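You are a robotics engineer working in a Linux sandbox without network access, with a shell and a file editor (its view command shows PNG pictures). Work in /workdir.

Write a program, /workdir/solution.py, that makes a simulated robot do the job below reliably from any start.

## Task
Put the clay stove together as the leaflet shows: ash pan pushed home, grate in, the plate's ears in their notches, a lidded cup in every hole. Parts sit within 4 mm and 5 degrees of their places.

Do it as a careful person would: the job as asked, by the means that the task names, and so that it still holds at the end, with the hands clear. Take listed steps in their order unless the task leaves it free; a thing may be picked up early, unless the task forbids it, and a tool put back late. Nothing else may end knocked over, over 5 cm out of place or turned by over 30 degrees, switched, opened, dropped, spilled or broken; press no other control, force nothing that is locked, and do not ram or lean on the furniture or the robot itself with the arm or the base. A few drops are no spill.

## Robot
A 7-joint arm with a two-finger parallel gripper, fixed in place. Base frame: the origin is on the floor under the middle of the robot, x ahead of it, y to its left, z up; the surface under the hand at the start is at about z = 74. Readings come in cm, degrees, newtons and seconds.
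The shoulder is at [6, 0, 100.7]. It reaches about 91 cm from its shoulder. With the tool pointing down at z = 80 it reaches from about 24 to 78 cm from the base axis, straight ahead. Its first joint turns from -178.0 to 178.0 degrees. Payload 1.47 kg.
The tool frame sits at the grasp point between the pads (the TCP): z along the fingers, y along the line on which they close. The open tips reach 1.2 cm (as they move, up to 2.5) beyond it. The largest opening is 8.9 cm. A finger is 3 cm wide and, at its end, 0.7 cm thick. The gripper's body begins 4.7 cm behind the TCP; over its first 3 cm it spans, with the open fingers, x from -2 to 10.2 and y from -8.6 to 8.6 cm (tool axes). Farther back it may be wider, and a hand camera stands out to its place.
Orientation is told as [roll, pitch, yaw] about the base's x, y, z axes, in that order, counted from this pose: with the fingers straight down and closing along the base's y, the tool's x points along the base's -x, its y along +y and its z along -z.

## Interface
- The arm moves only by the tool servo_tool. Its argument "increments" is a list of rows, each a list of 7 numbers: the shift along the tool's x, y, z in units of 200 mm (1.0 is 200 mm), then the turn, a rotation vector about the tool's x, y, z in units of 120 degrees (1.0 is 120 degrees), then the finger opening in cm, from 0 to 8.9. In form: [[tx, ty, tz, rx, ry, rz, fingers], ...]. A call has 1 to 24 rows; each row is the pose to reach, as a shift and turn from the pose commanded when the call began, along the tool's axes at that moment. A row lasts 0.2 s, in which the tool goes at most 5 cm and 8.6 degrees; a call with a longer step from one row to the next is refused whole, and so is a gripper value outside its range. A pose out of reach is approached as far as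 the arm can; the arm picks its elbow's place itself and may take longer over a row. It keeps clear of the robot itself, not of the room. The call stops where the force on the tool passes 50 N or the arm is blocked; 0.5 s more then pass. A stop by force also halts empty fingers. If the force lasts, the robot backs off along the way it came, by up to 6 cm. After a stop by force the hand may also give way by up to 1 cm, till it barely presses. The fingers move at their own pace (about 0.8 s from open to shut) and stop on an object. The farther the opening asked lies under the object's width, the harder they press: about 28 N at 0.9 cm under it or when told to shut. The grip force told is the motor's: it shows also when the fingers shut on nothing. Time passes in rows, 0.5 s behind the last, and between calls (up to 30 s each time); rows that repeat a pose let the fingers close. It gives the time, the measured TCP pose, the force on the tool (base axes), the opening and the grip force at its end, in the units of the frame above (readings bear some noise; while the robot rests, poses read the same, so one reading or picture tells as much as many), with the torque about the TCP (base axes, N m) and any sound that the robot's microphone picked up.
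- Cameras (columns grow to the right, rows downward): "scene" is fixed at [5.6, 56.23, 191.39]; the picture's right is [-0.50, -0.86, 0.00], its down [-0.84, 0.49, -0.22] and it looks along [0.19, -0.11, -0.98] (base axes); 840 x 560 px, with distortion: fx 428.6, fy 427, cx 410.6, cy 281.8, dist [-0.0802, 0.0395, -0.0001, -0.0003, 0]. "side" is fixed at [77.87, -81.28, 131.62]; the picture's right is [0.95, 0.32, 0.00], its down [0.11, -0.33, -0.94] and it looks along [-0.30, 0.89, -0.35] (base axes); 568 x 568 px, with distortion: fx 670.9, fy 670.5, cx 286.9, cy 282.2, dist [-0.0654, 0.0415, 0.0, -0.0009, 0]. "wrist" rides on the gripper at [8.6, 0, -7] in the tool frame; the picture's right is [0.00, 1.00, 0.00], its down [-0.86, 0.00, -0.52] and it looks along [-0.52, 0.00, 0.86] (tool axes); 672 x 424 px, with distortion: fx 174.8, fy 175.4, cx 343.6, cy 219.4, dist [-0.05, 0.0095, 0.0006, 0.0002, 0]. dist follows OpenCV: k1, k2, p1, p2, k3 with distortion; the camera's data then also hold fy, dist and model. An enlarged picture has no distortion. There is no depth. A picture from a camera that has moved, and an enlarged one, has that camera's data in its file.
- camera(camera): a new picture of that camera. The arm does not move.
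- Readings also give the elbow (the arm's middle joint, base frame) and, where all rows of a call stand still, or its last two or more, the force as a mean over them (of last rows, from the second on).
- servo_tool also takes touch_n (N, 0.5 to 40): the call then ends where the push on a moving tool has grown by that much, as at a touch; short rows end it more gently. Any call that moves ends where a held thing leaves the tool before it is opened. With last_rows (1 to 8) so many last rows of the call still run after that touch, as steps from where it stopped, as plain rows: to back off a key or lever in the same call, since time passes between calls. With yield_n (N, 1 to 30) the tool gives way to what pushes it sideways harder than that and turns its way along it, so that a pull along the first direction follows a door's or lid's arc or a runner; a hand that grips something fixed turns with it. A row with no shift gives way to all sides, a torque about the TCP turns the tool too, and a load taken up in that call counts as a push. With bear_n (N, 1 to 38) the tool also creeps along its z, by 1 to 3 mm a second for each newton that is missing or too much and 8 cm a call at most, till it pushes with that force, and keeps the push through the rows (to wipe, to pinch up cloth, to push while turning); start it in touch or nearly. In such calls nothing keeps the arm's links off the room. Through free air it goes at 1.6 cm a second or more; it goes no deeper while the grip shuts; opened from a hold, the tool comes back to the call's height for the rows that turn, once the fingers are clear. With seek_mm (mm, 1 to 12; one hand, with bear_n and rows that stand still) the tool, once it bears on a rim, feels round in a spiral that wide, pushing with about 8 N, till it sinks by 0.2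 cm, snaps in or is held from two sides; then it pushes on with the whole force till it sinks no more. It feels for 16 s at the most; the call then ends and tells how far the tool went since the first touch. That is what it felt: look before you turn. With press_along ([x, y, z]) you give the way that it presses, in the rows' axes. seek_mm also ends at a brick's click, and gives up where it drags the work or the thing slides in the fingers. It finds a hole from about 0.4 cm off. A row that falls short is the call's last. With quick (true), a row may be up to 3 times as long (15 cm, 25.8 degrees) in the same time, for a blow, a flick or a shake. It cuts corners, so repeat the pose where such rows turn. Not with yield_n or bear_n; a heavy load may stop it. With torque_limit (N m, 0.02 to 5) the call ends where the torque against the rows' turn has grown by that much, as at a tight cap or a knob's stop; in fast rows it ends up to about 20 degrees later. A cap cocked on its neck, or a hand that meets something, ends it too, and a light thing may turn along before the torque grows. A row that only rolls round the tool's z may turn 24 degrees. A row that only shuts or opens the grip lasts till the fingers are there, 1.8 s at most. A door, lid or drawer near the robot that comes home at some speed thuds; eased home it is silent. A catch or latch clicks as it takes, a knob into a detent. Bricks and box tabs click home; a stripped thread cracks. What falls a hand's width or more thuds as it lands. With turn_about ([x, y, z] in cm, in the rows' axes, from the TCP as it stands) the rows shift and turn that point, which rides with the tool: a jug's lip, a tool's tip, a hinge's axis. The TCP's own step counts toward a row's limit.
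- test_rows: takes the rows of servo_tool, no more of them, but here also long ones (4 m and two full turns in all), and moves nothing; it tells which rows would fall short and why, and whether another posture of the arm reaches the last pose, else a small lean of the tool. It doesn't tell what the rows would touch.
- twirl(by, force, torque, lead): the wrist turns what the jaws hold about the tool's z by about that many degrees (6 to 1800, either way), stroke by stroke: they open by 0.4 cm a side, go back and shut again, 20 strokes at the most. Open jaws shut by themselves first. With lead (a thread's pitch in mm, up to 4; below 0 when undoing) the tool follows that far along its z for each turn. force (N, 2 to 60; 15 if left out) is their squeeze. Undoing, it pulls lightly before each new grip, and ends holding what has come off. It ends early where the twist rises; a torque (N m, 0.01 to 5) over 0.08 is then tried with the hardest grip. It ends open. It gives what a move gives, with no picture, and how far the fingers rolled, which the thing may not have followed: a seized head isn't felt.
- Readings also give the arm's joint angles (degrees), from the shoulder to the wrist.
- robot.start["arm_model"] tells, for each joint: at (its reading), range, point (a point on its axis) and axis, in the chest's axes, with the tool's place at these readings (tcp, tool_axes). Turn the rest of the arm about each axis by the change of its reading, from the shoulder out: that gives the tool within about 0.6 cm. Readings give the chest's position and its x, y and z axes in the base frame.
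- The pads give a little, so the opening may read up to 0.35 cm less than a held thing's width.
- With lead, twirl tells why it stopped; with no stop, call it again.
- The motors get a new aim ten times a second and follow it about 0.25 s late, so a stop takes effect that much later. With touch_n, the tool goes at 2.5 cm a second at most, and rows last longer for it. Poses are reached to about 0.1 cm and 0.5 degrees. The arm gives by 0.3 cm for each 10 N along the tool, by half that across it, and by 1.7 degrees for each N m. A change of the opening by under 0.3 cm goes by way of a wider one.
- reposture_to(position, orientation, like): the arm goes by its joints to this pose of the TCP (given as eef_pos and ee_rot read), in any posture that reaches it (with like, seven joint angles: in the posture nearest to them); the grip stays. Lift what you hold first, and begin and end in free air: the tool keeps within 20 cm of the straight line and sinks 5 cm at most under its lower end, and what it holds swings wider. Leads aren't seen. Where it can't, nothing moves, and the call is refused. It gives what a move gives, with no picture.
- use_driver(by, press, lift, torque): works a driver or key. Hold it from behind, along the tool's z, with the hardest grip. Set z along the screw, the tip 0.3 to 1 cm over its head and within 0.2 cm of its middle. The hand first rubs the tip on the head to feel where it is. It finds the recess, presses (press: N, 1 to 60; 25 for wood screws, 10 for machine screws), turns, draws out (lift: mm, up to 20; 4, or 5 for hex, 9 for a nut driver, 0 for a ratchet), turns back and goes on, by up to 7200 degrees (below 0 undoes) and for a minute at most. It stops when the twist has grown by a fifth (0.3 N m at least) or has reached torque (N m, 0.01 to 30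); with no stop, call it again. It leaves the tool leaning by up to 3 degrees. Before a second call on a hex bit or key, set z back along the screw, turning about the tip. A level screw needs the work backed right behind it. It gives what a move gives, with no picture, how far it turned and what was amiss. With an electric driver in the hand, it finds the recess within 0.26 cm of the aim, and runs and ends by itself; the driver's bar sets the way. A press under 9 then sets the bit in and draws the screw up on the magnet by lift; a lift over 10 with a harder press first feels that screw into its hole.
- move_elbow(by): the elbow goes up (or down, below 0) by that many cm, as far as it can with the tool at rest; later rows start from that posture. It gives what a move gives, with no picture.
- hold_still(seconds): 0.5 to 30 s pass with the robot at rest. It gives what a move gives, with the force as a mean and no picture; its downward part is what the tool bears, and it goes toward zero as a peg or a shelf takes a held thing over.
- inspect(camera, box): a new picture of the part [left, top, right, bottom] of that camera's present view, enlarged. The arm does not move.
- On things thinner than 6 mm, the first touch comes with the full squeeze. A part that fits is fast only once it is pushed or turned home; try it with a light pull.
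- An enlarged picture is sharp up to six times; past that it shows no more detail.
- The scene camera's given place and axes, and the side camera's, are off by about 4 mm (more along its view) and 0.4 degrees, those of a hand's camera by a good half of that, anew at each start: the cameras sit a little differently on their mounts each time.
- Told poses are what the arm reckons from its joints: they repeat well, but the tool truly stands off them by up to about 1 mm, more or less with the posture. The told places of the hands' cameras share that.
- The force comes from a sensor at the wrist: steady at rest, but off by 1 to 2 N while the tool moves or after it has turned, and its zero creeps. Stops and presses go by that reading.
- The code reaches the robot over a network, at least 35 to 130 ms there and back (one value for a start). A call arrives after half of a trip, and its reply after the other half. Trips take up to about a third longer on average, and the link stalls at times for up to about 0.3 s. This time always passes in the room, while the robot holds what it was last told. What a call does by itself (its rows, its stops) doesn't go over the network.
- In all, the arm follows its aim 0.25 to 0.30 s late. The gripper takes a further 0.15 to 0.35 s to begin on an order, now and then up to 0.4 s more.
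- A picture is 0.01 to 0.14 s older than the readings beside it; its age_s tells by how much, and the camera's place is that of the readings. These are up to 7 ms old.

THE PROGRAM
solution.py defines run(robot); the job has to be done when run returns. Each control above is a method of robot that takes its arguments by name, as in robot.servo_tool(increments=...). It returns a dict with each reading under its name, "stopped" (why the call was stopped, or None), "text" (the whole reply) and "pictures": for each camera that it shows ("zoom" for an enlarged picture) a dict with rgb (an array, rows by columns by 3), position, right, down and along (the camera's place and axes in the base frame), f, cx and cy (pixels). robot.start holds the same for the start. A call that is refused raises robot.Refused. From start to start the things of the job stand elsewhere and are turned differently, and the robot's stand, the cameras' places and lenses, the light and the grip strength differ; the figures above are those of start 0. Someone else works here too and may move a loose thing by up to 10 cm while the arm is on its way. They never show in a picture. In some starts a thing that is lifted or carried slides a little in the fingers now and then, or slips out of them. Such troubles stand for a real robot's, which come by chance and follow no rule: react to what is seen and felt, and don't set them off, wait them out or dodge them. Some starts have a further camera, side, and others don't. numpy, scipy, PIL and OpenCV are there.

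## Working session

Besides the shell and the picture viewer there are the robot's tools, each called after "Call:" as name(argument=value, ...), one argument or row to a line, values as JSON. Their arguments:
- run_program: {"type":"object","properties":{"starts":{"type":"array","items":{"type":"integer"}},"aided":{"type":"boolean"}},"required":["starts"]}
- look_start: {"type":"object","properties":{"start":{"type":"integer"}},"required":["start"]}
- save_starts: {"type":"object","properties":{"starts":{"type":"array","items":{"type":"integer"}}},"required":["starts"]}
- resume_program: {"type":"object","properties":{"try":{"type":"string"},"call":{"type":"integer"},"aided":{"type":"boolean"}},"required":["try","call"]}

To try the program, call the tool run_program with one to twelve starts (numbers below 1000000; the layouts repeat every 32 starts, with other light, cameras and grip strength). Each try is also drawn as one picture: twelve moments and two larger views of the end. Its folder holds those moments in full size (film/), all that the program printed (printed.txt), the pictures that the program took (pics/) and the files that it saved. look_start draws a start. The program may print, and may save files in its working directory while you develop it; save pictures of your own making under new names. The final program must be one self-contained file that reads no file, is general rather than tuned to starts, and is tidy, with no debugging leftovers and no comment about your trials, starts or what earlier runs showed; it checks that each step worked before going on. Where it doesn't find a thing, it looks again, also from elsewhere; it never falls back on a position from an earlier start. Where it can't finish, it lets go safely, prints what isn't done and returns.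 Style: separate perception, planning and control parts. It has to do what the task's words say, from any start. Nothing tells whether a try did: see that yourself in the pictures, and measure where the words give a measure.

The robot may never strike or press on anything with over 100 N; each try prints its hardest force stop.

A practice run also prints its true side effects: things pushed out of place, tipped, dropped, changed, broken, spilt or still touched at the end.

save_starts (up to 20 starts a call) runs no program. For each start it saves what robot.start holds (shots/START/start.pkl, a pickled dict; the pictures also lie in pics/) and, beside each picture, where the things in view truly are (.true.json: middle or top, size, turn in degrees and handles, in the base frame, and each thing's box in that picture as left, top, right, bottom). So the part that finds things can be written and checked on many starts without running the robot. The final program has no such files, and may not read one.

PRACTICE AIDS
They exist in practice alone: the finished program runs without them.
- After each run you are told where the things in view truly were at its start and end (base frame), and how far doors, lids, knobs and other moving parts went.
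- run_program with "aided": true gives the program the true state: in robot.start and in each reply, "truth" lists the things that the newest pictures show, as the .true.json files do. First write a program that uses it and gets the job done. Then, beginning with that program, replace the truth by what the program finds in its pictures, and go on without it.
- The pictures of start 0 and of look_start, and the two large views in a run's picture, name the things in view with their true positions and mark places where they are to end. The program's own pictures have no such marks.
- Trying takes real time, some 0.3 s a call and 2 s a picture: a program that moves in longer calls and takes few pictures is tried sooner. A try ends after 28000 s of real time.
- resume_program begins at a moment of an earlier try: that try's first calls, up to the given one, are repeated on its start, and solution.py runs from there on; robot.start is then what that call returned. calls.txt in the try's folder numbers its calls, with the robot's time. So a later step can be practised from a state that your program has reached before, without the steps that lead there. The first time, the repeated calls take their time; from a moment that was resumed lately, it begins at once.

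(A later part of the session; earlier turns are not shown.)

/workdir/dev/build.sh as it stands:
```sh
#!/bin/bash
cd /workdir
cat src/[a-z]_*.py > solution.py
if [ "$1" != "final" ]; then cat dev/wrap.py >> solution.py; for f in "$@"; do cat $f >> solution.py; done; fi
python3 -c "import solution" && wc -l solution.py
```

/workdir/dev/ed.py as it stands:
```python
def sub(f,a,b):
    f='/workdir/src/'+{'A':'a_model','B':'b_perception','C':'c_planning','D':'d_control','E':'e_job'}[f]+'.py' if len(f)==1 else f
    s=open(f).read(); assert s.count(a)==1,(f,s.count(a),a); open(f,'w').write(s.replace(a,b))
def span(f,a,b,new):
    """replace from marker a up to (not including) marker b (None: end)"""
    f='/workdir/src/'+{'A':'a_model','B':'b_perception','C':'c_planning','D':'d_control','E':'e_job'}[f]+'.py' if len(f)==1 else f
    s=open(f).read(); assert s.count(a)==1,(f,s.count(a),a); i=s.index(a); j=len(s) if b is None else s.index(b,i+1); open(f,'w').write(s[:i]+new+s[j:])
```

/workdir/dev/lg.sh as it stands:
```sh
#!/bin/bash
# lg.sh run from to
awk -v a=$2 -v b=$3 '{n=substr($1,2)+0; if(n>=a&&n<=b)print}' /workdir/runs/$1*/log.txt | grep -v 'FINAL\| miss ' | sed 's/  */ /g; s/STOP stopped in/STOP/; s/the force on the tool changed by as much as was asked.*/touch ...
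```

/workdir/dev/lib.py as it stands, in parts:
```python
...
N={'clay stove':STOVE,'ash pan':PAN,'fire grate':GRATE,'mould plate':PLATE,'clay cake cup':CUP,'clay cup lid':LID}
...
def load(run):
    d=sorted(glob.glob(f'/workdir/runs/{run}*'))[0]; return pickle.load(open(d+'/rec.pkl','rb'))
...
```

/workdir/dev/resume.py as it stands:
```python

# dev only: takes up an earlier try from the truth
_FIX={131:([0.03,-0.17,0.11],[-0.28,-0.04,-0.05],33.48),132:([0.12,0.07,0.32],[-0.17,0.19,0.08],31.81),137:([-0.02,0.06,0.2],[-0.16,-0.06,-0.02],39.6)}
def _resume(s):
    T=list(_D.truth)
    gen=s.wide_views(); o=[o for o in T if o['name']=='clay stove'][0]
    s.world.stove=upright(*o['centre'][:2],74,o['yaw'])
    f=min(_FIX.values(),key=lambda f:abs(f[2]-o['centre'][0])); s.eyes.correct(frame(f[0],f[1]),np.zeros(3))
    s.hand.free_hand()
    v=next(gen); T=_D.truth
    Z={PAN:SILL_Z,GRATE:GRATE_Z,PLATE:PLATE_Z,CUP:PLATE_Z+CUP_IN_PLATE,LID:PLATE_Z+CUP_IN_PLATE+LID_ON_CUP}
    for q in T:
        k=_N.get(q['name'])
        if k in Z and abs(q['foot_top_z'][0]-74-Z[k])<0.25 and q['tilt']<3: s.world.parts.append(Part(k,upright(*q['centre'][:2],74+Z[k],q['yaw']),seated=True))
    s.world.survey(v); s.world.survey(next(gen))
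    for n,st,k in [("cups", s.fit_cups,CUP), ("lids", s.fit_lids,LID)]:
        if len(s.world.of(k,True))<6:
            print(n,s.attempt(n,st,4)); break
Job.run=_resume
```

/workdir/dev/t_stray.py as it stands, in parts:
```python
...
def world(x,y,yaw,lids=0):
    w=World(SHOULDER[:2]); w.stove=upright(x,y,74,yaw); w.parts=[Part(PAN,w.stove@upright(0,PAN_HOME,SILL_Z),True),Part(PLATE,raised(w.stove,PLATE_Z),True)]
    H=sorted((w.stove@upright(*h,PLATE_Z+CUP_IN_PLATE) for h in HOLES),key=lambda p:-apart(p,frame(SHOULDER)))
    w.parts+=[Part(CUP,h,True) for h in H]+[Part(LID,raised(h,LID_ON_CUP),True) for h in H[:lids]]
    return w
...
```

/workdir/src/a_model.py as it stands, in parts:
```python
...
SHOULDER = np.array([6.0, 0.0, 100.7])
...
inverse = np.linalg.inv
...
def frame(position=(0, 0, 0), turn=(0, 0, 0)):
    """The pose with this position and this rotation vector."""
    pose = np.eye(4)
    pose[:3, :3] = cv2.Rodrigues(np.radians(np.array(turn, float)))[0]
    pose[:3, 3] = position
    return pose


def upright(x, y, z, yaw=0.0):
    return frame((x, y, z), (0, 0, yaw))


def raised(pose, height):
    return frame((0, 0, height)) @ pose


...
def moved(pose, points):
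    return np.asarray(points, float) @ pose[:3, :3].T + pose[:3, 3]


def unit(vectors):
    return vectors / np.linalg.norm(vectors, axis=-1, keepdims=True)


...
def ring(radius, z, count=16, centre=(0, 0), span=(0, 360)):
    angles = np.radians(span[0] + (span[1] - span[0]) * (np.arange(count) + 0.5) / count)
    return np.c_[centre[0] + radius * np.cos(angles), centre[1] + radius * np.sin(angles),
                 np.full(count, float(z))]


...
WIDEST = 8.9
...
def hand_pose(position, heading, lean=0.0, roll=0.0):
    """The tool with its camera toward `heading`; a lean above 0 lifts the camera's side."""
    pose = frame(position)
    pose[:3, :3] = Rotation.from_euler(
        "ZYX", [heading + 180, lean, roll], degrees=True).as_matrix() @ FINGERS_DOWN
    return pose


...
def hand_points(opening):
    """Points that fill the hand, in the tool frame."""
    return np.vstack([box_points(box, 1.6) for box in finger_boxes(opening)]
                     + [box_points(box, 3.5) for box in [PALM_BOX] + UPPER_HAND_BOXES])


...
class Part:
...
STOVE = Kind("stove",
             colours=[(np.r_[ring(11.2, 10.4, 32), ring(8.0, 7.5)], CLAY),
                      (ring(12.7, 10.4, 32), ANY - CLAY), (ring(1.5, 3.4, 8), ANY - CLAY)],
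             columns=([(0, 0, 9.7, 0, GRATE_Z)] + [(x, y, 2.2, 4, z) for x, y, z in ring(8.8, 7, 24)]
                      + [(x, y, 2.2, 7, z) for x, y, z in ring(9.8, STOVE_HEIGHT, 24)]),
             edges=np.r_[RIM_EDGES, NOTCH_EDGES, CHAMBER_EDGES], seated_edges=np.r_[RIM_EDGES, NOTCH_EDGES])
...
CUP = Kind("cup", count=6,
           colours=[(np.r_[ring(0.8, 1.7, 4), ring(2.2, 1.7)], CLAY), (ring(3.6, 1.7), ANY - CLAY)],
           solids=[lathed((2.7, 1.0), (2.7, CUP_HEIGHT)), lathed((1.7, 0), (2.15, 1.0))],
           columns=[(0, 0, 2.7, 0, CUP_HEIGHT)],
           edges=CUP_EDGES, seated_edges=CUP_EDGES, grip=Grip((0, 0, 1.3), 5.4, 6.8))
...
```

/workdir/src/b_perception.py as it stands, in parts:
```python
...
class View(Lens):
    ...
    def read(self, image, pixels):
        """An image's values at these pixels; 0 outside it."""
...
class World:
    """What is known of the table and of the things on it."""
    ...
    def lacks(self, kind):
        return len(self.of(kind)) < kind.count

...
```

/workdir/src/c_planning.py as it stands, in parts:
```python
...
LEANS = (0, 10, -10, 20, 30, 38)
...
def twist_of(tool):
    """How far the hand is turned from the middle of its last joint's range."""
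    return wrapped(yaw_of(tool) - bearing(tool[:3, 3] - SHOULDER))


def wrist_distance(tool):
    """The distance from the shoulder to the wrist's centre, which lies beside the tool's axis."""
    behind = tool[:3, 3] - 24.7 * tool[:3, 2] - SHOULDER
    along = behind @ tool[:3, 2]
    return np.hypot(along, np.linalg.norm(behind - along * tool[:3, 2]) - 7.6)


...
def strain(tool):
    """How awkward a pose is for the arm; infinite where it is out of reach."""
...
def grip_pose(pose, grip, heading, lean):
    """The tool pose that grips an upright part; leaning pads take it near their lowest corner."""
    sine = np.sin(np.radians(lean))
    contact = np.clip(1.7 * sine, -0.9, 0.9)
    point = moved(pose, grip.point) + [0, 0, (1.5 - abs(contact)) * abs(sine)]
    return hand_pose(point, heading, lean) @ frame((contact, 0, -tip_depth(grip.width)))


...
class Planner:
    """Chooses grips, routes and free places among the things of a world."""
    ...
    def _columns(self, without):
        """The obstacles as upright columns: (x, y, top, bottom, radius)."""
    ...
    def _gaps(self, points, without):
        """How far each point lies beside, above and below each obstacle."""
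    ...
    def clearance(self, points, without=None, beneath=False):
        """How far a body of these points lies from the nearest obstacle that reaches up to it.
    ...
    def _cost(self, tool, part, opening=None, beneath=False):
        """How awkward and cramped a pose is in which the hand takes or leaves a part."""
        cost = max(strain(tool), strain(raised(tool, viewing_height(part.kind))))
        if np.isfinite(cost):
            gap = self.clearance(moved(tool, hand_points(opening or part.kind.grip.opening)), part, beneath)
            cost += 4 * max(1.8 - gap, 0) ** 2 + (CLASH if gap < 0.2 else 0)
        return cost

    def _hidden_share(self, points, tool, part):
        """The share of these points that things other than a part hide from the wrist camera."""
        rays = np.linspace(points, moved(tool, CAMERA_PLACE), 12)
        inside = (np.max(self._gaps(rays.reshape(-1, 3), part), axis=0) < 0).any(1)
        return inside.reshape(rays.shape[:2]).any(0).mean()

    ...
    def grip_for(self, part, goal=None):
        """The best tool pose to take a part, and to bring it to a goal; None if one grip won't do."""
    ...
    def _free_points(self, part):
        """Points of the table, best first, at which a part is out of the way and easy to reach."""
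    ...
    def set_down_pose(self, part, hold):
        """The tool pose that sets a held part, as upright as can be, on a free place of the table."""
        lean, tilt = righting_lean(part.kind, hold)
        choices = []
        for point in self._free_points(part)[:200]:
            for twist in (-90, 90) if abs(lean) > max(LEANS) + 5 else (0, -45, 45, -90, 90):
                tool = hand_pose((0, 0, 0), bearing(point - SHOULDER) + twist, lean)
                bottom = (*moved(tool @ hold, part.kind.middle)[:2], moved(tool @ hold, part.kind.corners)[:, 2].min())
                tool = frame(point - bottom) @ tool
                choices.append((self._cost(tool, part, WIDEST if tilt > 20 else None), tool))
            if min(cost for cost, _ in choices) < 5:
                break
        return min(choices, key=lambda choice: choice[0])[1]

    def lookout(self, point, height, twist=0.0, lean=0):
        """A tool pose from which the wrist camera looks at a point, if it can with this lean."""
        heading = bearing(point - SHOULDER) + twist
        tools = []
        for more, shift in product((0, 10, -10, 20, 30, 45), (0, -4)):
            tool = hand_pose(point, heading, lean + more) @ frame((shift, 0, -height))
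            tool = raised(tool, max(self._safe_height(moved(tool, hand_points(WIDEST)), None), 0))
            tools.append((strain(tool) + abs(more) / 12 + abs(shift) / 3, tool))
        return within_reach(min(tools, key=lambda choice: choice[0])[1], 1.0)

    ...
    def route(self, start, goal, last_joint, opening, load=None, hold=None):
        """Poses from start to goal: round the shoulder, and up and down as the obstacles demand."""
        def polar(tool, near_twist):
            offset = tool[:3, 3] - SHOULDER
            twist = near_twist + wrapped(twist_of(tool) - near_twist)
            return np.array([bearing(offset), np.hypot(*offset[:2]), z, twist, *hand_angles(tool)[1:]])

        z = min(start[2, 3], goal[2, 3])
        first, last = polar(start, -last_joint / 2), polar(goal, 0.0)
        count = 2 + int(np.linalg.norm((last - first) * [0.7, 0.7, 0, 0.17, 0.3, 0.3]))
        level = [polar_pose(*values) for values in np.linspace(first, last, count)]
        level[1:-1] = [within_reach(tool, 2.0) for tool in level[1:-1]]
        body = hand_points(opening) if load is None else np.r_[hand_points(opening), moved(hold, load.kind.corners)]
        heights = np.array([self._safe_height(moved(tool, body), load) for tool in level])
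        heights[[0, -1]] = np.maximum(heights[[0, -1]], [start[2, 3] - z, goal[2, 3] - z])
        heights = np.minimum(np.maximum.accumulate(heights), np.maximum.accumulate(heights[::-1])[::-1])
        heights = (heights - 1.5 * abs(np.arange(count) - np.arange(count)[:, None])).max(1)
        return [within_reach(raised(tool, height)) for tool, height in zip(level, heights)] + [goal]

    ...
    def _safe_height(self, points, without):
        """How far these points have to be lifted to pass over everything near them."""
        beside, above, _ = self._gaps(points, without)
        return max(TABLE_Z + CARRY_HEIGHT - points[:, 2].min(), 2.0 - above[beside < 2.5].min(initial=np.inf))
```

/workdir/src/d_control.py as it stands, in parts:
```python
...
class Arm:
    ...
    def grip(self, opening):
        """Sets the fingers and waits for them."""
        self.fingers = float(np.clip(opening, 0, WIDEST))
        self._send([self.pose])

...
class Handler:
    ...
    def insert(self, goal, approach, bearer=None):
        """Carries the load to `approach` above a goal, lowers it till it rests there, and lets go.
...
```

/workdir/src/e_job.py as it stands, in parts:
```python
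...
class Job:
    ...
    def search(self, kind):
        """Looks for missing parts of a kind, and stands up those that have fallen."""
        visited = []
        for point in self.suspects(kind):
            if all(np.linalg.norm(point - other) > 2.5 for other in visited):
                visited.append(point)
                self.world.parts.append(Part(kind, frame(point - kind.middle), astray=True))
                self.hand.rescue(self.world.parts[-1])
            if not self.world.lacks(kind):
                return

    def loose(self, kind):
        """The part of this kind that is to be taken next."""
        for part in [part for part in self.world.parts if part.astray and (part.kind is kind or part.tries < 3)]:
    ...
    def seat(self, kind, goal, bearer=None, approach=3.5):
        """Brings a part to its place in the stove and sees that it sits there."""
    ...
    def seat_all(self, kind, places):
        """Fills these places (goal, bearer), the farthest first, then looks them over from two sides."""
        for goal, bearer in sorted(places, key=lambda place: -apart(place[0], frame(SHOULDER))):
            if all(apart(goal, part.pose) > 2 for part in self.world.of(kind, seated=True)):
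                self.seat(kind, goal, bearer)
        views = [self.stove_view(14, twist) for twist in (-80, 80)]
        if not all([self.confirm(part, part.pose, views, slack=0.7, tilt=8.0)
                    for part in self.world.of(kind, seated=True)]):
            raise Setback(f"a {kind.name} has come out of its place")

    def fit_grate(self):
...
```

View /workdir/runs/029_start141/film.png

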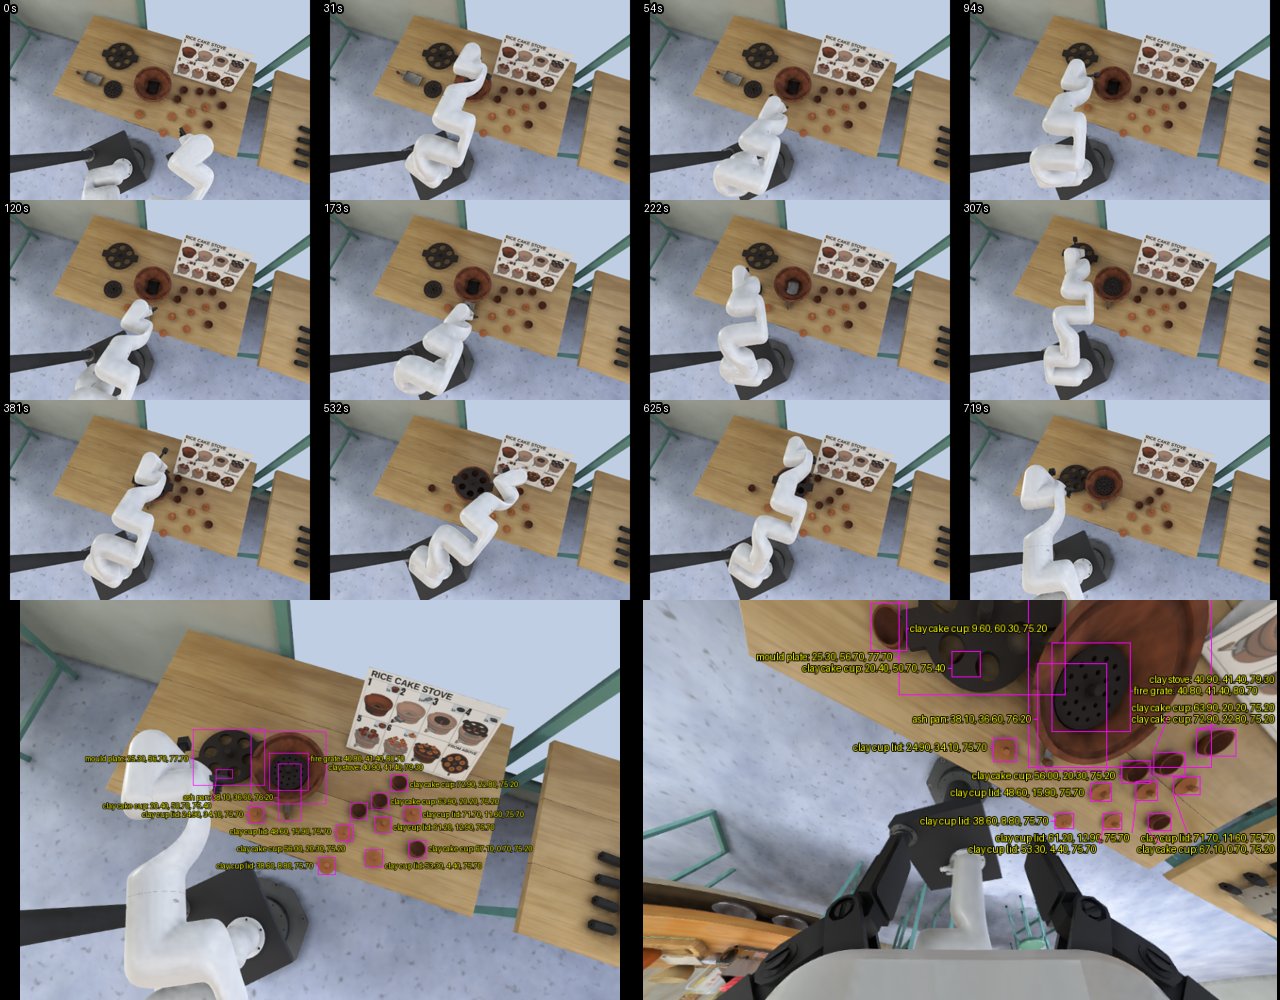

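```bash
cd /workdir; cat > dev/t_w.py <<'E'
exec(open('/workdir/dev/lib.py').read().split("if __name__")[0])
import re
def world_at(run,i):
    R=load(run); T=[r for r in R['rec'] if r['id']>=i][0]['truth']
    d=sorted(glob.glob(f'/workdir/runs/{run}*'))[0]; m=re.search(r'leaflet \[(.*?)\] (\S+)',open(d+'/log.txt').read())
    w=World(SHOULDER[:2]); o=[o for o in T if o['name']=='clay stove'][0]; w.stove=upright(*o['centre'][:2],74,o['yaw'])
    w.table=pickle.load(open('/workdir/dev/leaf.pkl','rb'))[int(d.split('start')[1])%32][1]; w.leaflet=upright(*map(float,m[1].split()),74,float(m[2]))
    for o in T:
        k=N[o['name']]
        if k is not STOVE: w.parts.append(Part(k,upright(*o['centre'][:2],o['foot_top_z'][0],o['yaw']),seated=o['foot_top_z'][0]>74.3,astray=o['tilt']>5))
    return w,Planner(w),R
def near(w,x,y): return min(w.parts,key=lambda p:np.hypot(p.pose[0,3]-x,p.pose[1,3]-y))
E
python3 - <<'E'
exec(open('/workdir/dev/t_w.py').read())
w,P,R=world_at('029_start141',392); p=near(w,64,37.5)
for turn in range(0,360,15):
    t=grip_pose(p.pose,CUP.grip,turn,0); print(turn,round(twist_of(t)),round(strain(t),1),round(P.clearance(moved(t,hand_points(6.8)),p),2),round(P._hidden_share(moved(t, ring(2.7, 2.5, 8)), raised(t, 3.3), p),2),end=' | ')
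print(P.grip_for(p))
E
dev/lg.sh 029_start141 280 303 400 | grep -v " serv" | tail -22
```

```text
0 -33 2.1 -0.06 0.0 | 15 -18 2.1 -2.25 0.0 | 30 -3 2.0 -3.64 0.0 | 45 12 2.0 -3.74 0.0 | 60 27 2.1 -3.73 0.0 | 75 42 2.2 -2.34 0.0 | 90 57 2.3 -1.34 0.0 | 105 72 2.4 -1.03 0.0 | 120 87 2.6 -0.67 0.0 | 135 102 2.8 -0.8 0.0 | 150 117 3.0 -1.0 0.0 | 165 132 3.3 -1.0 0.38 | 180 147 4.0 -1.0 0.25 | 195 162 5.5 -1.0 0.12 | 210 177 7.8 -1.0 0.0 | 225 -168 6.3 -1.0 0.0 | 240 -153 4.5 -0.41 0.0 | 255 -138 3.5 -1.39 0.0 | 270 -123 3.1 -1.34 0.0 | 285 -108 2.8 -1.03 0.0 | 300 -93 2.6 -0.67 0.0 | 315 -78 2.5 -0.64 0.0 | 330 -63 2.3 -0.65 0.0 | 345 -48 2.2 -0.61 0.0 | [[-0.46  0.85 -0.26 64.29]
 [ 0.73  0.53  0.42 37.19]
 [ 0.5   0.   -0.87 77.95]
 [ 0.    0.    0.    1.  ]]
[280 454] world pic 280 cup(67.2,1.0) lid(53.2,4.5) lid(25.0,33.8) cup(20.7,50.8) cup(64.1,20.2) cup(63.9,28.4) cup(63.7,37.1) cup(72.9,22.8) lid(48.7,16.0) lid(61.1,13.0) lid(71.4,11.5) lid(38.9,9.5)
[283 460] measure pic 283 stove [45.69 38.74 73.99] yaw -38.6 tilt 0.0 share 0.82 moved [-0.01 -0.03 -0.01] err [-0.01 -0.06 -0.01] dyaw -0.6 true tilt 0
[283 460] > fit_cups
[283 460] > seat_all cup
[283 460] > seat cup mould plate[45.69 38.78 83.75]
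[283 460] > move_aside cup[63.74 37.06 74. ]
[283 460] > pick cup[63.74 37.06 74. ]
[283 460] SETBACK the cup is hard to reach
[283 460] > recover
[283 460] > free_hand
[287 466] world pic 287 cup(67.2,1.0) lid(53.2,4.5) cup(63.7,37.1) cup(72.9,22.8) lid(71.4,11.5) lid(38.9,9.5) cup(63.8,20.2) cup(63.8,28.3) cup(20.9,50.9) lid(24.6,34.4) lid(48.4,16.0) lid(61.2,13.0)
[290 468] measure pic 290 stove [45.7 38.76 73.99] yaw -38.7 tilt 0.0 share 0.85 moved [-0. -0. -0.01] err [-0.01 -0.04 -0.01] dyaw -0.7 true tilt 0
[290 468] > fit_cups
[290 468] > seat_all cup
[290 468] > seat cup mould plate[45.69 38.78 83.75]
[290 468] > rescue cup[63.74 37.06 74. ]
[290 468] > examine cup[63.74 37.06 74. ]
[301 489] SILHOUETTE pic 294 297 301 cup [64.27 37.54 77.35] tilt 175 share 0.97 cpu 2 err [ 0.08 -0.03 0.96] dyaw 0.0 true tilt 0
[301 489] measure pic 294 297 301 cup [64.11 37.44 74.06] yaw -109.4 tilt 0.2 share 1.00 moved [0.1 0.09 0.09] err [ 0.01 -0.05 0.06] dyaw 0.0 true tilt 0
[301 489] measure pic 294 297 301 cup [64.12 37.45 74.04] yaw -109.4 tilt 0.2 share 1.00 moved [ 0.01 0.01 -0.02] err [ 0.02 -0.05 0.04] dyaw 0.0 true tilt 0
[301 489] > move_aside cup[63.77 28.31 74. ]
[301 489] > pick cup[63.77 28.31 74. ]
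```

```bash
cd /workdir; python3 - <<'E'
exec(open('/workdir/dev/t_w.py').read())
w,P,R=world_at('029_start141',392); p=near(w,64,37.5)
print(moved(inverse(w.leaflet),p.pose[:3,3]),moved(inverse(w.stove),p.pose[:3,3]))
for turn in (150,180,210,225,240,315):
    t=grip_pose(p.pose,CUP.grip,turn,0); pts=moved(t,hand_points(6.8)); b,a,_=P._gaps(pts,p); g=np.maximum(b,a); i,j=np.unravel_index(g.argmin(),g.shape)
    C=P._columns(p); print(turn,hand_points(6.8)[i],pts[i],C[j] if j<len(C) else 'leaflet',b[i,j],a[i,j])
E
```

```text
[-16.6   -5.11   0.  ] [15.3 10.3  0. ]
150 [10.9 -1.4 -6.3] [53.96 41.74 83.8 ] [45.7 38.8 84.8 83.7 10.5] -1.7328897290064162 -1.0028854159254905
180 [ 9.1  1.4 -6.3] [55.  38.9 83.8] [45.7 38.8 84.8 83.7 10.5] -1.1994623811308731 -1.0028854159254905
210 [10.9 -1.4 -6.3] [55.36 30.84 83.8 ] [54.25 31.88 84.8  83.7   3.3 ] -1.7777216789288093 -1.0028854159254905
225 [10.9  1.4 -6.3] [55.4  30.78 83.8 ] [54.25 31.88 84.8  83.7   3.3 ] -1.7091902860028294 -1.0028854159254905
240 [ 0.8   7.85 -5.57] [56.9  40.73 83.06] [55.19 41.25 84.6  81.    2.2 ] -0.40659901439609336 -1.5355384063030613
315 [-0.8  -7.85 -4.1 ] [69.08 43.62 81.6 ] leaflet -4.754519308989103 -0.6369339102282421
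```

```bash
cd /workdir; dev/lg.sh 029_start143 20 62 170 | grep -v "world pic\|measure\|held" | grep "DROP\|CHANGED\|> \(pick\|set_down\|move\)\|servo [12][0-9] " | head -24; python3 - <<'E'
exec(open('/workdir/dev/t_w.py').read())
s=pickle.load(open('/workdir/shots/13/start.pkl','rb')); M=s['arm_model']
J=M['joints'] if isinstance(M,dict) and 'joints' in M else M
print(type(M), list(M.keys()) if isinstance(M,dict) else len(M))
print(J if not isinstance(J,list) else J[0])
E
```

```text
[20 49] . servo 17 [34.72,49.07,93.61] [-0.1,0.1,-120.1] F [-0.2,-2.1,0.0] w 8.88 q [50,20,11,96,-4,64,2] 
[23 54] . servo 17 [34.61,49.03,95.51] [-0.2,0.0,-20.5] F [0.1,-0.6,-0.1] w 8.88 q [38,21,26,94,-10,68,-93] 
[25 55] > move_aside lid[19.45 37.16 74. ]
[25 55] > pick lid[19.45 37.16 74. ]
[26 59] . servo 13 [19.47,37.13,83.16] [0.1,0.2,-89.7] F [0.0,-1.6,0.1] w 3.45 q [43,-1,28,143,1,38,-21] 
[35 68] > set_down
[36 70] CHANGED p lid [18.0,36.9,75.7] yaw -64.0 tilt 0 z [74.0,77.3]
[36 70] DROPPING lid from [19.04 43.98 83.49] stove dist 17.2
[46 82] > move_aside lid[17.96 37.07 74. ]
[46 82] > pick lid[17.96 37.07 74. ]
[47 85] . servo 12 [17.86,37.05,83.27] [0.0,-0.2,-90.0] F [0.0,0.0,-0.2] w 3.41 q [42,-2,31,144,2,38,-19] 
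[56 94] > set_down
[57 96] DROPPING lid from [17.84 47.67 79.48] stove dist 17.7
[58 97] CHANGED p lid [17.7,47.7,76.7] yaw -72.0 tilt 0 z [75.0,78.3]
<class 'dict'> ['at', 'range', 'point', 'axis', 'slides', 'tcp', 'tool_axes']
{'at': [56.13, -22.61, 0.29, 121.73, 0.11, 80.86, -123.61], 'range': [[-175.0, 175.0], [-116.0, 118.0], [-175.0, 175.0], [-3.0, 181.0], [-175.0, 175.0], [-95.0, 178.0], [-175.0, 175.0]], 'point': [[6.0, 0.0, 0.0], [6.0, 0.0, 0.0], [-0.28, -9.35, 27.05], [2.4, -5.31, 29.07], [21.79, 23.88, 31.29], [21.79, 23.88, 31.29], [26.0, 30.21, 21.59]], 'axis': [[0.0, 0.0, 1.0], [-0.8303, 0.5572, 0.0], [-0.2142, -0.3192, 0.9232], [-0.833, 0.5533, -0.002], [0.5466, 0.8223, -0.1585], [-0.8328, 0.5536, -0.0001], [0.0002, 0.0003, -1.0]], 'slides': [False, False, False, False, False, False, False], 'tcp': [26.0, 30.22, 6.61], 'tool_axes': [[-1.0, 0.0001, -0.0002], [0.0001, 1.0, 0.0003], [0.0002, 0.0003, -1.0]]}
```

```bash
cd /workdir; dev/lg.sh 029_start143 57 135 250 | grep -v "measure\|held" | grep "DROP\|CHANGED\|> \(pick\|set_down\|move\|start\|push\)\|SETB\|world pic 6" | head -24; grep -c "" runs/029_start143/log.txt; grep "CHANGED p lid" runs/029_start143/log.txt | grep " 81\.\| 80\." | head -3
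```

```text
[57 96] DROPPING lid from [17.84 47.67 79.48] stove dist 17.7
[58 97] CHANGED p lid [17.7,47.7,76.7] yaw -72.0 tilt 0 z [75.0,78.3]
[60 100] SETBACK the lid slipped out
[64 104] world pic 64 plate(11.5,79.9) cup(46.7,34.9) cup(52.5,26.6) cup(59.4,35.2) cup(61.3,17.8) cup(67.2,29.5) lid(51.8,17.1) lid(54.8,6.8) lid(74.3,21.7) cup(44.3,23.2) lid(37.6,18.2) h pan(-1.3,60.9) grate(12.2,47.5) lid(17.6,47.5) lid(31.3,24.3
[67 108] > start_pan ash pan[-1.31 60.86 74. ]
[67 108] > pick ash pan[-1.31 60.86 74. ]
[86 146] CHANGED h pan [25.1,39.1,76.0] yaw -44.0 tilt 2 z [74.0,77.9]
[87 148] > push_pan_home ash pan[25.1 39.14 74.74]
[93 160] CHANGED h pan [30.9,45.0,76.2] yaw -44.0 tilt 0 z [74.6,77.8]
[94 164] CHANGED h pan [31.4,45.6,76.2] yaw -45.0 tilt 0 z [74.6,77.8]
[98 168] > pick grate[12.16 47.51 74. ]
[109 184] CHANGED p lid [28.0,45.3,89.4] yaw -133.0 tilt 0 z [87.7,91.1]
[109 184] DROPPING grate from [25.14 50.09 86.7 ] stove dist 10.3
[110 185] CHANGED p lid [28.3,46.2,87.3] yaw -133.0 tilt 0 z [85.6,88.9]
[112 187] SETBACK the grate slipped out
[133 227] CHANGED grate [25.4,50.2,86.4] yaw -112.0 tilt 11 z [83.2,89.7]
[133 227] CHANGED p lid [28.8,46.1,86.8] yaw -132.0 tilt 11 z [84.4,89.1]
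[134 230] CHANGED grate [25.1,50.3,86.4] yaw -113.0 tilt 0 z [84.7,88.1]
[134 230] CHANGED p lid [28.7,46.5,87.4] yaw -120.0 tilt 0 z [85.7,89.1]
[134 230] > set_down
[135 233] CHANGED p lid [13.6,55.7,82.3] yaw -104.0 tilt 1 z [80.6,84.0]
1782
[155 264]        CHANGED p lid [37.7, 45.4, 81.7] yaw -135.0 tilt 0 z [80.0, 83.4]
[157 268]        CHANGED p lid [38.1, 46.2, 81.7] yaw -135.0 tilt 0 z [80.0, 83.3]
```

```bash
cd /workdir; python3 - <<'E'
import sys; sys.path.insert(0,'/workdir/dev')
from ed import *
sub('C','''def wrist_distance(tool):
    """The distance from the shoulder to the wrist's centre, which lies beside the tool's axis."""
    behind = tool[:3, 3] - 24.7 * tool[:3, 2] - SHOULDER
    along = behind @ tool[:3, 2]
    return np.hypot(along, np.linalg.norm(behind - along * tool[:3, 2]) - 7.6)
''','''def wrist_centre(tool):
    """The wrist's centre lies behind the hand, and off its axis toward the shoulder."""
    return moved(tool, 7.6 * unit(moved(inverse(tool), SHOULDER) * [1, 1, 0]) - [0, 0, 24.7])


def wrist_distance(tool):
    return np.linalg.norm(wrist_centre(tool) - SHOULDER)


def arm_points(tool, opening):
    """Points of the hand, and of the underside of the wrist and the forearm."""
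    forearm = np.linspace(wrist_centre(tool), SHOULDER, 10)[:4, None] + ring(5.0, -6.0, 6)
    return np.r_[moved(tool, hand_points(opening)), forearm.reshape(-1, 3)]
''')
sub('C','self.clearance(moved(tool, hand_points(opening or part.kind.grip.opening)), part, beneath)','self.clearance(arm_points(tool, opening or part.kind.grip.opening), part, beneath)')
sub('C','self._safe_height(moved(tool, hand_points(WIDEST)), None)','self._safe_height(arm_points(tool, WIDEST), None)')
sub('C','''        body = hand_points(opening) if load is None else np.r_[hand_points(opening), moved(hold, load.kind.corners)]
        heights = np.array([self._safe_height(moved(tool, body), load) for tool in level])
''','''        corners = np.zeros((0, 3)) if load is None else moved(hold, load.kind.corners)
        heights = np.array([self._safe_height(np.r_[arm_points(tool, opening), moved(tool, corners)], load)
                            for tool in level])
''')
sub('C','''        choices = []
        for point in self._free_points(part)[:200]:
            for twist in (-90, 90) if abs(lean) > max(LEANS) + 5 else (0, -45, 45, -90, 90):
''','''        sideways = np.copysign(90, twist_of(part.pose @ inverse(hold)))
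        choices = []
        for point in self._free_points(part)[:200]:
            for twist in [sideways] if abs(lean) > max(LEANS) + 5 else (0, -45, 45, -90, 90):
''')
sub('E','''            if not self.world.lacks(kind):
                return

    def loose''','''            if not self.world.lacks(kind):
                return
        self.look_over(kind)

    def loose''')
sub('E','''        """Fills these places (goal, bearer), the farthest first, then looks them over from two sides."""''','''        """Fills these places (goal, bearer), the farthest first."""''')
sub('E','''                self.seat(kind, goal, bearer)
        views =''','''                self.seat(kind, goal, bearer)
        self.look_over(kind)

    def look_over(self, kind):
        """Sees from two sides whether the parts of a kind that are in the stove still sit there, uncovered."""
        views =''')
E
python3 - <<'E'
exec(open('/workdir/dev/t_w.py').read())
M=pickle.load(open('/workdir/shots/13/start.pkl','rb'))['arm_model']
def fk(q):
    T=np.eye(4); out=[]
    for a,p,ax,v in zip(M['at'],M['point'],M['axis'],q):
        out.append(moved(T,p)+[0,0,100.7]); T=T@frame(p,np.array(ax)*(v-a))@frame(-np.array(p))
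    return np.array(out)
for q,pos,rot in [([-16,63,49,93,34,26,-111],[64.02,36.03,77.74],[0.1,57.9,-92.7]),([65,70,50,80,67,-85,-54],[24.06,59.37,83.23],[0.2,57.9,-157.1])]:
    t=hand_pose(pos,rot[2]-180,rot[1],rot[0]); print(fk(q)[2:].round(1).tolist(),wrist_centre(t),twist_of(t))
# wrist model against all logged poses
err=[];low=[]
for f in sorted(glob.glob('/workdir/runs/02[1-9]*/log.txt')):
    for m in re.finditer(r'\. servo.*?(\[.*?\]) (\[.*?\]) F.* q (\[[-\d, ]+\])',open(f).read()):
        pos,rot,q=map(eval,m.groups()); t=hand_pose(pos,rot[2]-180,rot[1],rot[0]); J=fk(q); e=wrist_centre(t)-J[4]
        err.append((np.hypot(*e[:2]),e[2],J[4][2],J[3][2],rot[1],int(f.split('/')[-2][:3])))
err=np.array(err); print(len(err),np.percentile(err[:,:4],[0,1,50,99,100],axis=0)); s=err[:,2]<96; print(s.sum(),np.percentile(err[s,:5],[0,1,50,99,100],axis=0))
E
```

```text
[[31.1, -7.2, 114.0], [33.7, -3.8, 110.9], [55.9, 17.0, 93.4], [55.9, 17.0, 93.4], [63.4, 23.4, 86.0]] [55.4  15.42 90.73] 55.46001831269962
[[17.6, 25.0, 110.7], [14.5, 27.7, 107.6], [0.4, 56.2, 92.6], [0.4, 56.2, 92.6], [12.5, 54.4, 91.2]] [ 7.18 44.15 95.53] -50.18055173354341
14527 [[  0.01  -9.53  90.8   97.6 ]
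 [  0.04  -2.3   96.08 109.85]
 [  0.57  -0.01 112.23 127.24]
 [  5.2    0.66 134.57 130.45]
 [ 15.39   2.89 135.14 130.47]]
142 [[  0.07  -4.68  90.8   97.6   29.7 ]
 [  0.07  -4.63  90.8   97.72  29.8 ]
 [  1.7   -0.3   93.74 111.3   57.15]
 [ 14.43   2.81  95.94 126.06  67.09]
 [ 14.84   2.89  95.95 126.95  67.3 ]]
```

```bash
cd /workdir; cat > dev/mkfix.py <<'E'
import re,glob,sys
d={}
for r in sys.argv[1:]:
    m=re.search(r'calibrate \[(.*?)\] \[(.*?)\] \[(.*?)\]',open(f'/workdir/runs/{r}/log.txt').read())
    a,b,c=[list(map(float,g.split())) for g in m.groups()]; d[r]=(a,b,c[0])
s=open('/workdir/dev/resume.py').read(); open('/workdir/dev/resume.py','w').write(re.sub(r'_FIX=.*',f'_FIX={d}',s,count=1))
E
python3 dev/mkfix.py 029_start144 029_start141 029_start139; dev/build.sh dev/resume.py; grep "DROPPING\|SETBACK" runs/029_start144/log.txt | tail -12 | cut -c1-100;  grep "CHANGED e cup.*86.5\]" runs/029_start144/log.txt; sed -n '281,284p' runs/029_start141/calls.txt
```

```text
1928 solution.py
[371 584]      SETBACK the cup slipped out
[419 680]      DROPPING cup from [49.06  2.72 87.87] stove dist 12.3
[422 684]      SETBACK the cup slipped out
[444 723]       SETBACK the cup is hard to reach
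[482 802]      DROPPING cup from [47.11  8.62 88.48] stove dist 7.0
[485 806]      SETBACK the cup slipped out
[526 881]      SETBACK the cup is no longer where it was
[585 985]     SETBACK no loose cup is in sight
[647 1097]     SETBACK no loose cup is in sight
[709 1209]     SETBACK no loose cup is in sight
[771 1320]     SETBACK no loose cup is in sight
[833 1430]     SETBACK no loose cup is in sight
[524 880]         CHANGED e cup [46.6, 9.0, 86.5] yaw 125.0 tilt 0 z [85.3, 87.7]
281 459.2 s servo_tool
282 460.4 s hold_still
283 460.5 s inspect
284 463.0 s servo_tool
```

```bash
cd /workdir; dev/lg.sh 029_start144 462 545 200 | grep -v "held\| serv\|world pic" | head -50
```

```text
[462 754] SILHOUETTE pic 456 459 462 cup [49.86 2.59 74.03] tilt 0 share 0.98 cpu 3 err [-0.14 0.09 0.03] dyaw 0.0 true tilt 0
[462 754] measure pic 456 459 462 cup [49.88 2.51 74.06] yaw 0.3 tilt 0.7 share 0.85 moved [ 0.02 -0.08 0.03] err [-0.1 0.01 0.06] dyaw 0.0 true tilt 0
[462 754] measure pic 456 459 462 cup [49.89 2.5 74.06] yaw 0.3 tilt 0.7 share 0.76 moved [ 0.01 -0.01 -0. ] err [-0.09 -0. 0.06] dyaw 0.0 true tilt 0
[466 773] > set_down
[471 784] > pick cup[ 51.95 -12.47 74. ]
[475 791] measure pic 475 cup [ 51.87 -12.52 74. ] yaw -0.1 tilt 0.0 share 0.81 moved [ 0.11 -0.04 0. ] err [-0.13 -0.02 0. ] dyaw 0.0 true tilt 0
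[478 794] measure pic 478 cup [ 51.86 -12.51 74.01] yaw -0.1 tilt 0.0 share 0.82 moved [-0.01 0.02 0. ] err [-0.14 -0.01 0.01] dyaw 0.0 true tilt 0
[481 799] > insert mould plate[49.86 15.02 83.76]
[482 802] DROPPING cup from [47.11 8.62 88.48] stove dist 7.0
[485 806] SETBACK the cup slipped out
[485 806] > recover
[485 806] > free_hand
[492 813] measure pic 492 stove [49.87 15.05 74. ] yaw -90.2 tilt 0.0 share 0.77 moved [-0.01 0.03 -0.01] err [-0.13 0.05 0. ] dyaw -0.2 true tilt 0
[492 813] > fit_cups
[492 813] > seat_all cup
[492 813] > seat cup mould plate[49.86 15.02 83.76]
[492 813] > search cup
[495 816] > rescue cup[44.66 15.22 85.06]
[495 816] > examine cup[44.66 15.22 85.06]
[504 834] SILHOUETTE pic 498 501 504 cup [41.39 14.96 92.82] tilt 123 share 0.10 cpu 2 err [-4.94 5.3 5.16] dyaw 0.0 true tilt 25
[523 873] > pick cup[ 57.33 -12.04 74. ]
[524 880] CHANGED e cup [46.6,9.0,86.5] yaw 125.0 tilt 0 z [85.3,87.7]
[526 881] SETBACK the cup is no longer where it was
[526 881] > recover
[526 881] > free_hand
[533 890] measure pic 533 stove [49.88 15.05 74. ] yaw -90.3 tilt 0.0 share 0.76 moved [ 0.01 0.03 -0.01] err [-0.12 0.05 0. ] dyaw -0.3 true tilt 0
[533 890] > fit_cups
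[533 890] > seat_all cup
[533 890] > seat cup mould plate[49.86 15.02 83.76]
[533 890] > search cup
[536 892] > rescue cup[44.74 15.28 85.06]
[536 892] > examine cup[44.74 15.28 85.06]
[545 910] SILHOUETTE pic 539 542 545 cup [47.29 18.93 87.3 ] tilt 120 share 0.22 cpu 2 err [-0.28 -2.52 1.59] dyaw 0.0 true tilt 0
```

Call:
resume_program(
  try="029_start144",
  call=532,
  aided=true,
)

```text
start 144: the program ran to its end; ended at 1339 s after 234 calls; force stops 0; side effects: none; picture: runs/030_start144/film.png
truly, at the start (base frame, cm): clay stove middle [50.0, 15.0, 79.3], turned -90.0 degrees; ash pan middle [38.2, 64.5, 75.6], turned 10.0 degrees; fire grate middle [31.8, 37.5, 75.7], turned -15.0 degrees; mould plate middle [69.3, 47.0, 76.2], turned 32.0 degrees; clay cake cup middle [59.2, -6.7, 75.2], turned -73.0 degrees; clay cup lid middle [38.0, -31.7, 75.7], turned -134.0 degrees; clay cake cup middle [56.9, -23.5, 75.2], turned 96.0 degrees; clay cup lid middle [29.9, 18.0, 75.7], turned 74.0 degrees; clay cake cup middle [63.8, -34.7, 75.2], turned -79.0 degrees; clay cup lid middle [39.9, -22.5, 75.7], turned 121.0 degrees; clay cake cup middle [47.2, -3.8, 75.2], turned 165.0 degrees; clay cup lid middle [30.0, 1.6, 75.7], turned -78.0 degrees; clay cake cup middle [49.7, -14.0, 75.2], turned 15.0 degrees; clay cup lid middle [29.9, -8.5, 75.7], turned -107.0 degrees; clay cake cup middle [48.9, -28.4, 75.2], turned -172.0 degrees; clay cup lid middle [28.0, -18.4, 75.7], turned 128.0 degrees
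truly, at the end (base frame, cm): clay stove middle [50.0, 15.0, 79.3], turned -90.0 degrees; ash pan middle [44.5, 15.1, 76.2], turned -90.0 degrees; fire grate middle [50.1, 15.1, 80.7], turned -45.0 degrees; mould plate middle [50.0, 15.0, 85.9], turned 90.0 degrees; clay cake cup middle [53.6, 9.1, 85.1], turned -31.0 degrees; clay cup lid middle [38.0, -31.7, 75.7], turned -134.0 degrees; clay cake cup middle [46.7, 20.9, 85.1], turned 111.0 degrees; clay cup lid middle [44.0, 36.1, 75.7], turned -19.0 degrees; clay cake cup middle [46.7, 9.1, 85.1], turned 165.0 degrees; clay cup lid middle [39.9, -22.5, 75.7], turned 121.0 degrees; clay cake cup middle [56.8, 15.0, 85.1], turned -120.0 degrees; clay cup lid middle [30.0, 1.6, 75.7], turned -78.0 degrees; clay cake cup middle [53.4, 20.9, 85.1], turned -157.0 degrees; clay cup lid middle [29.9, -8.5, 75.7], turned -107.0 degrees; clay cake cup middle [43.2, 15.0, 85.1], turned 67.0 degrees; clay cup lid middle [28.0, -18.4, 75.7], turned 128.0 degrees
cups: a cup has come out of its place
cups: the cup does not stand as expected
cups: the cup does not stand as expected
cups: a cup has come out of its place
cups False
```

Call:
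resume_program(
  try="029_start141",
  call=282,
  aided=true,
)

```text
start 141: the program ran to its end; ended at 2652 s after 1195 calls; force stops 0; side effects: none; picture: runs/031_start141/film.png
truly, at the start (base frame, cm): clay stove middle [45.7, 38.8, 79.3], turned -38.0 degrees; ash pan middle [9.0, 66.1, 75.6], turned -137.0 degrees; fire grate middle [20.8, 50.3, 75.7], turned 133.0 degrees; mould plate middle [35.1, 71.7, 76.2], turned 143.0 degrees; clay cake cup middle [63.8, 28.3, 75.2], turned -48.0 degrees; clay cup lid middle [48.6, 15.9, 75.7], turned -143.0 degrees; clay cake cup middle [72.9, 22.8, 75.2], turned -35.0 degrees; clay cup lid middle [71.7, 11.6, 75.7], turned 156.0 degrees; clay cake cup middle [80.5, 18.7, 75.2], turned -37.0 degrees; clay cup lid middle [61.2, 12.9, 75.7], turned 139.0 degrees; clay cake cup middle [56.9, 24.5, 75.2], turned -39.0 degrees; clay cup lid middle [38.6, 8.8, 75.7], turned 154.0 degrees; clay cake cup middle [67.1, 0.7, 75.2], turned 94.0 degrees; clay cup lid middle [30.1, 26.7, 75.7], turned -53.0 degrees; clay cake cup middle [81.9, 7.7, 75.2], turned 36.0 degrees; clay cup lid middle [53.3, 4.4, 75.7], turned -67.0 degrees
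truly, at the end (base frame, cm): clay stove middle [45.7, 38.8, 79.3], turned -38.0 degrees; ash pan middle [42.1, 34.6, 76.2], turned -38.0 degrees; fire grate middle [45.7, 38.8, 80.7], turned 102.0 degrees; mould plate middle [45.5, 38.8, 85.9], turned 141.0 degrees; clay cake cup middle [49.9, 44.2, 85.1], turned 8.0 degrees; clay cup lid middle [48.6, 15.9, 75.7], turned -143.0 degrees; clay cake cup middle [38.7, 39.8, 85.1], turned 156.0 degrees; clay cup lid middle [71.7, 11.6, 75.7], turned 156.0 degrees; clay cake cup middle [41.4, 33.5, 85.1], turned -12.0 degrees; clay cup lid middle [61.2, 12.9, 75.7], turned 139.0 degrees; clay cake cup middle [43.1, 45.2, 85.1], turned -41.0 degrees; clay cup lid middle [38.6, 8.8, 75.7], turned 154.0 degrees; clay cake cup middle [52.3, 37.8, 85.1], turned 40.0 degrees; clay cup lid middle [24.9, 34.1, 75.7], turned -68.0 degrees; clay cake cup middle [48.0, 32.5, 85.1], turned -39.0 degrees; clay cup lid middle [53.3, 4.4, 75.7], turned -67.0 degrees
cups: a cup has come out of its place
cups: a cup has come out of its place
cups: a cup has come out of its place
cups: a cup has come out of its place
cups: a cup has come out of its place
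cups: the arm did not arrive: stopped in row 8: the held thing left the tool
cups: the arm did not arrive: stopped in row 14: the held thing left the tool
cups: a cup has come out of its place
cups: the cup is no longer where it was
cups: a cup has come out of its place
cups: a cup has come out of its place
cups False
```

```bash
cd /workdir; python3 dev/sum.py 030 031
```

```text
== 030_start144 ['[234 1339]  END real 284 cpu 40 pics 67']
   [22 931] SILHOUETTE pic 16 19 22 cup [41.35 14.89 92.81] tilt 124 share 0.09 cpu 3 err [-4.6 5.14 5.64] dyaw 0.0 true tilt 0
   [72 1027] SETBACK a cup has come out of its place
   [88 1054] SILHOUETTE pic 82 85 88 cup [46.41 8.79 88.23] tilt 170 share 0.99 cpu 2 err [-0.14 -0.01 0.55] dyaw 0.0 true tilt 0
   [95 1079] CHANGED e cup [54.0, -11.5, 76.1] yaw 145.0 tilt 43 z [72.6, 79.6]
   [110 1107] SILHOUETTE pic 102 107 110 cup [46.78 18.42 87.24] tilt 116 share 0.12 cpu 2 err [-0.97 -2.72 1.61] dyaw 0.0 true tilt 0
   [120 1131] SILHOUETTE pic 114 117 120 cup [52.37 8.97 87.27] tilt 120 share 0.32 cpu 2 err [-2.27 -0.13 1.56] dyaw 0.0 true tilt 0
   [137 1167] SETBACK the cup does not stand as expected
   [153 1196] SILHOUETTE pic 147 150 153 cup [54.24 -6.67 77.16] tilt 178 share 0.97 cpu 2 err [-0.15 -0.02 0.76] dyaw 0.0 true tilt 0
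   [159 1209] SETBACK the cup does not stand as expected
   [175 1237] SILHOUETTE pic 169 172 175 cup [54.29 -6.74 77.2 ] tilt 180 share 0.97 cpu 2 err [-0.11 -0.05 0.8 ] dyaw 0.0 true tilt 0
   [234 1339] SETBACK a cup has come out of its place
   final 15 6 ['p lid 43.32 t0 y-44', 'p lid 19.37 t0 y71', 'p lid 34.37 t0 y-149'] [0.1, 0.14, 0, 0.2, 43.32]
== 031_start141 ['[1195 2652]  END real 1354 cpu 177 pics 293']
   [150 683] SETBACK a cup has come out of its place
   [166 710] SILHOUETTE pic 160 163 166 cup [52.36 37.79 84.39] tilt 5 share 0.96 cpu 2 err [-0.03 0.02 0.49] dyaw 0.0 true tilt 0
   [184 755] SILHOUETTE pic 178 181 184 cup [48.2 32.5 84.31] tilt 1 share 0.95 cpu 2 err [0.02 0. 0.41] dyaw 0.0 true tilt 0
   [204 806] SILHOUETTE pic 198 201 204 cup [38.81 39.81 84.36] tilt 4 share 0.96 cpu 2 err [-0.02 0.05 0.46] dyaw 0.0 true tilt 0
   [282 938] SETBACK a cup has come out of its place
   [298 965] SILHOUETTE pic 292 295 298 cup [43.13 45.09 84.45] tilt 5 share 0.96 cpu 2 err [-0.07 -0.06 0.55] dyaw 0.0 true tilt 0
   [317 1012] SILHOUETTE pic 311 314 317 cup [52.25 37.79 84.46] tilt 5 share 0.96 cpu 2 err [-0.05 -0. 0.56] dyaw 0.0 true tilt 0
   [336 1061] SILHOUETTE pic 330 333 336 cup [38.92 39.79 84.41] tilt 5 share 0.95 cpu 2 err [-0.03 -0.02 0.51] dyaw 0.0 true tilt 0
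   [444 1237] SILHOUETTE pic 438 441 444 cup [52.35 37.79 84.48] tilt 4 share 0.96 cpu 2 err [-0.07 0.02 0.58] dyaw 0.0 true tilt 0
   [461 1280] SILHOUETTE pic 455 458 461 cup [38.92 39.72 84.4 ] tilt 3 share 0.96 cpu 1 err [-0.04 -0.03 0.5 ] dyaw 0.0 true tilt 0
   [534 1409] SILHOUETTE pic 528 531 534 cup [52.18 37.73 84.47] tilt 6 share 0.96 cpu 2 err [-0.1 -0.03 0.56] dyaw 0.0 true tilt 0
   [552 1453] SILHOUETTE pic 546 549 552 cup [39. 39.8 84.35] tilt 4 share 0.95 cpu 2 err [-0.03 0.03 0.45] dyaw 0.0 true tilt 0
   [632 1593] SILHOUETTE pic 626 629 632 cup [48.28 32.42 84.43] tilt 3 share 0.94 cpu 2 err [-0.05 -0.01 0.53] dyaw 0.0 true tilt 0
   [650 1640] SILHOUETTE pic 644 647 650 cup [52.45 37.78 87.84] tilt 180 share 0.95 cpu 3 err [ 0.05 -0.02 1.54] dyaw 0.0 true tilt 0
   [670 1692] SILHOUETTE pic 664 667 670 cup [38.9 39.67 84.35] tilt 3 share 0.95 cpu 2 err [-0.08 0.03 0.45] dyaw 0.0 true tilt 0
   [710 1763] SETBACK stopped in row 8: the held thing left the tool
   [749 1823] SETBACK stopped in row 14: the held thing left the tool
   [798 1894] SETBACK a cup has come out of its place
   [817 1925] SILHOUETTE pic 809 813 817 cup [49.67 44.03 84.52] tilt 7 share 0.96 cpu 2 err [-0.09 -0.04 0.61] dyaw 0.0 true tilt 0
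   [836 1975] SILHOUETTE pic 830 833 836 cup [41.92 34.02 84.98] tilt 29 share 0.94 cpu 1 err [0.17 0.14 0.92] dyaw 0.0 true tilt 0
   [856 2025] SILHOUETTE pic 850 853 856 cup [52.39 37.69 84.48] tilt 4 share 0.95 cpu 1 err [ 0.02 -0.03 0.57] dyaw 0.0 true tilt 0
   [875 2077] SILHOUETTE pic 869 872 875 cup [48.12 32.35 84.36] tilt 4 share 0.95 cpu 2 err [-0.06 -0.1 0.46] dyaw 0.0 true tilt 0
   [892 2121] SILHOUETTE pic 886 889 892 cup [38.8 39.69 84.42] tilt 4 share 0.96 cpu 2 err [-0.07 -0.03 0.52] dyaw 0.0 true tilt 0
   [924 2179] SETBACK the cup is no longer where it was
   [1024 2323] SETBACK a cup has come out of its place
   [1040 2350] SILHOUETTE pic 1034 1037 1040 cup [52.23 37.88 84.4 ] tilt 3 share 0.96 cpu 2 err [-0.01 0.01 0.5 ] dyaw 0.0 true tilt 0
   [1058 2395] SILHOUETTE pic 1052 1055 1058 cup [48.07 32.38 84.37] tilt 3 share 0.95 cpu 2 err [0.01 0.03 0.46] dyaw 0.0 true tilt 0
   [1078 2446] SILHOUETTE pic 1072 1075 1078 cup [38.76 39.83 84.36] tilt 4 share 0.95 cpu 1 err [-0.07 -0.03 0.46] dyaw 0.0 true tilt 0
   [1095 2488] SILHOUETTE pic 1089 1092 1095 cup [41.28 33.39 84.38] tilt 6 share 0.95 cpu 1 err [-0.04 -0.03 0.48] dyaw 0.0 true tilt 0
   [1195 2652] SETBACK a cup has come out of its place
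   final 15 6 ['p lid 20.31 t0 y-105', 'p lid 33.52 t0 y-166', 'p lid 26.24 t0 y177'] [0.25, 0, 0.2, 0.27, 33.52]
```

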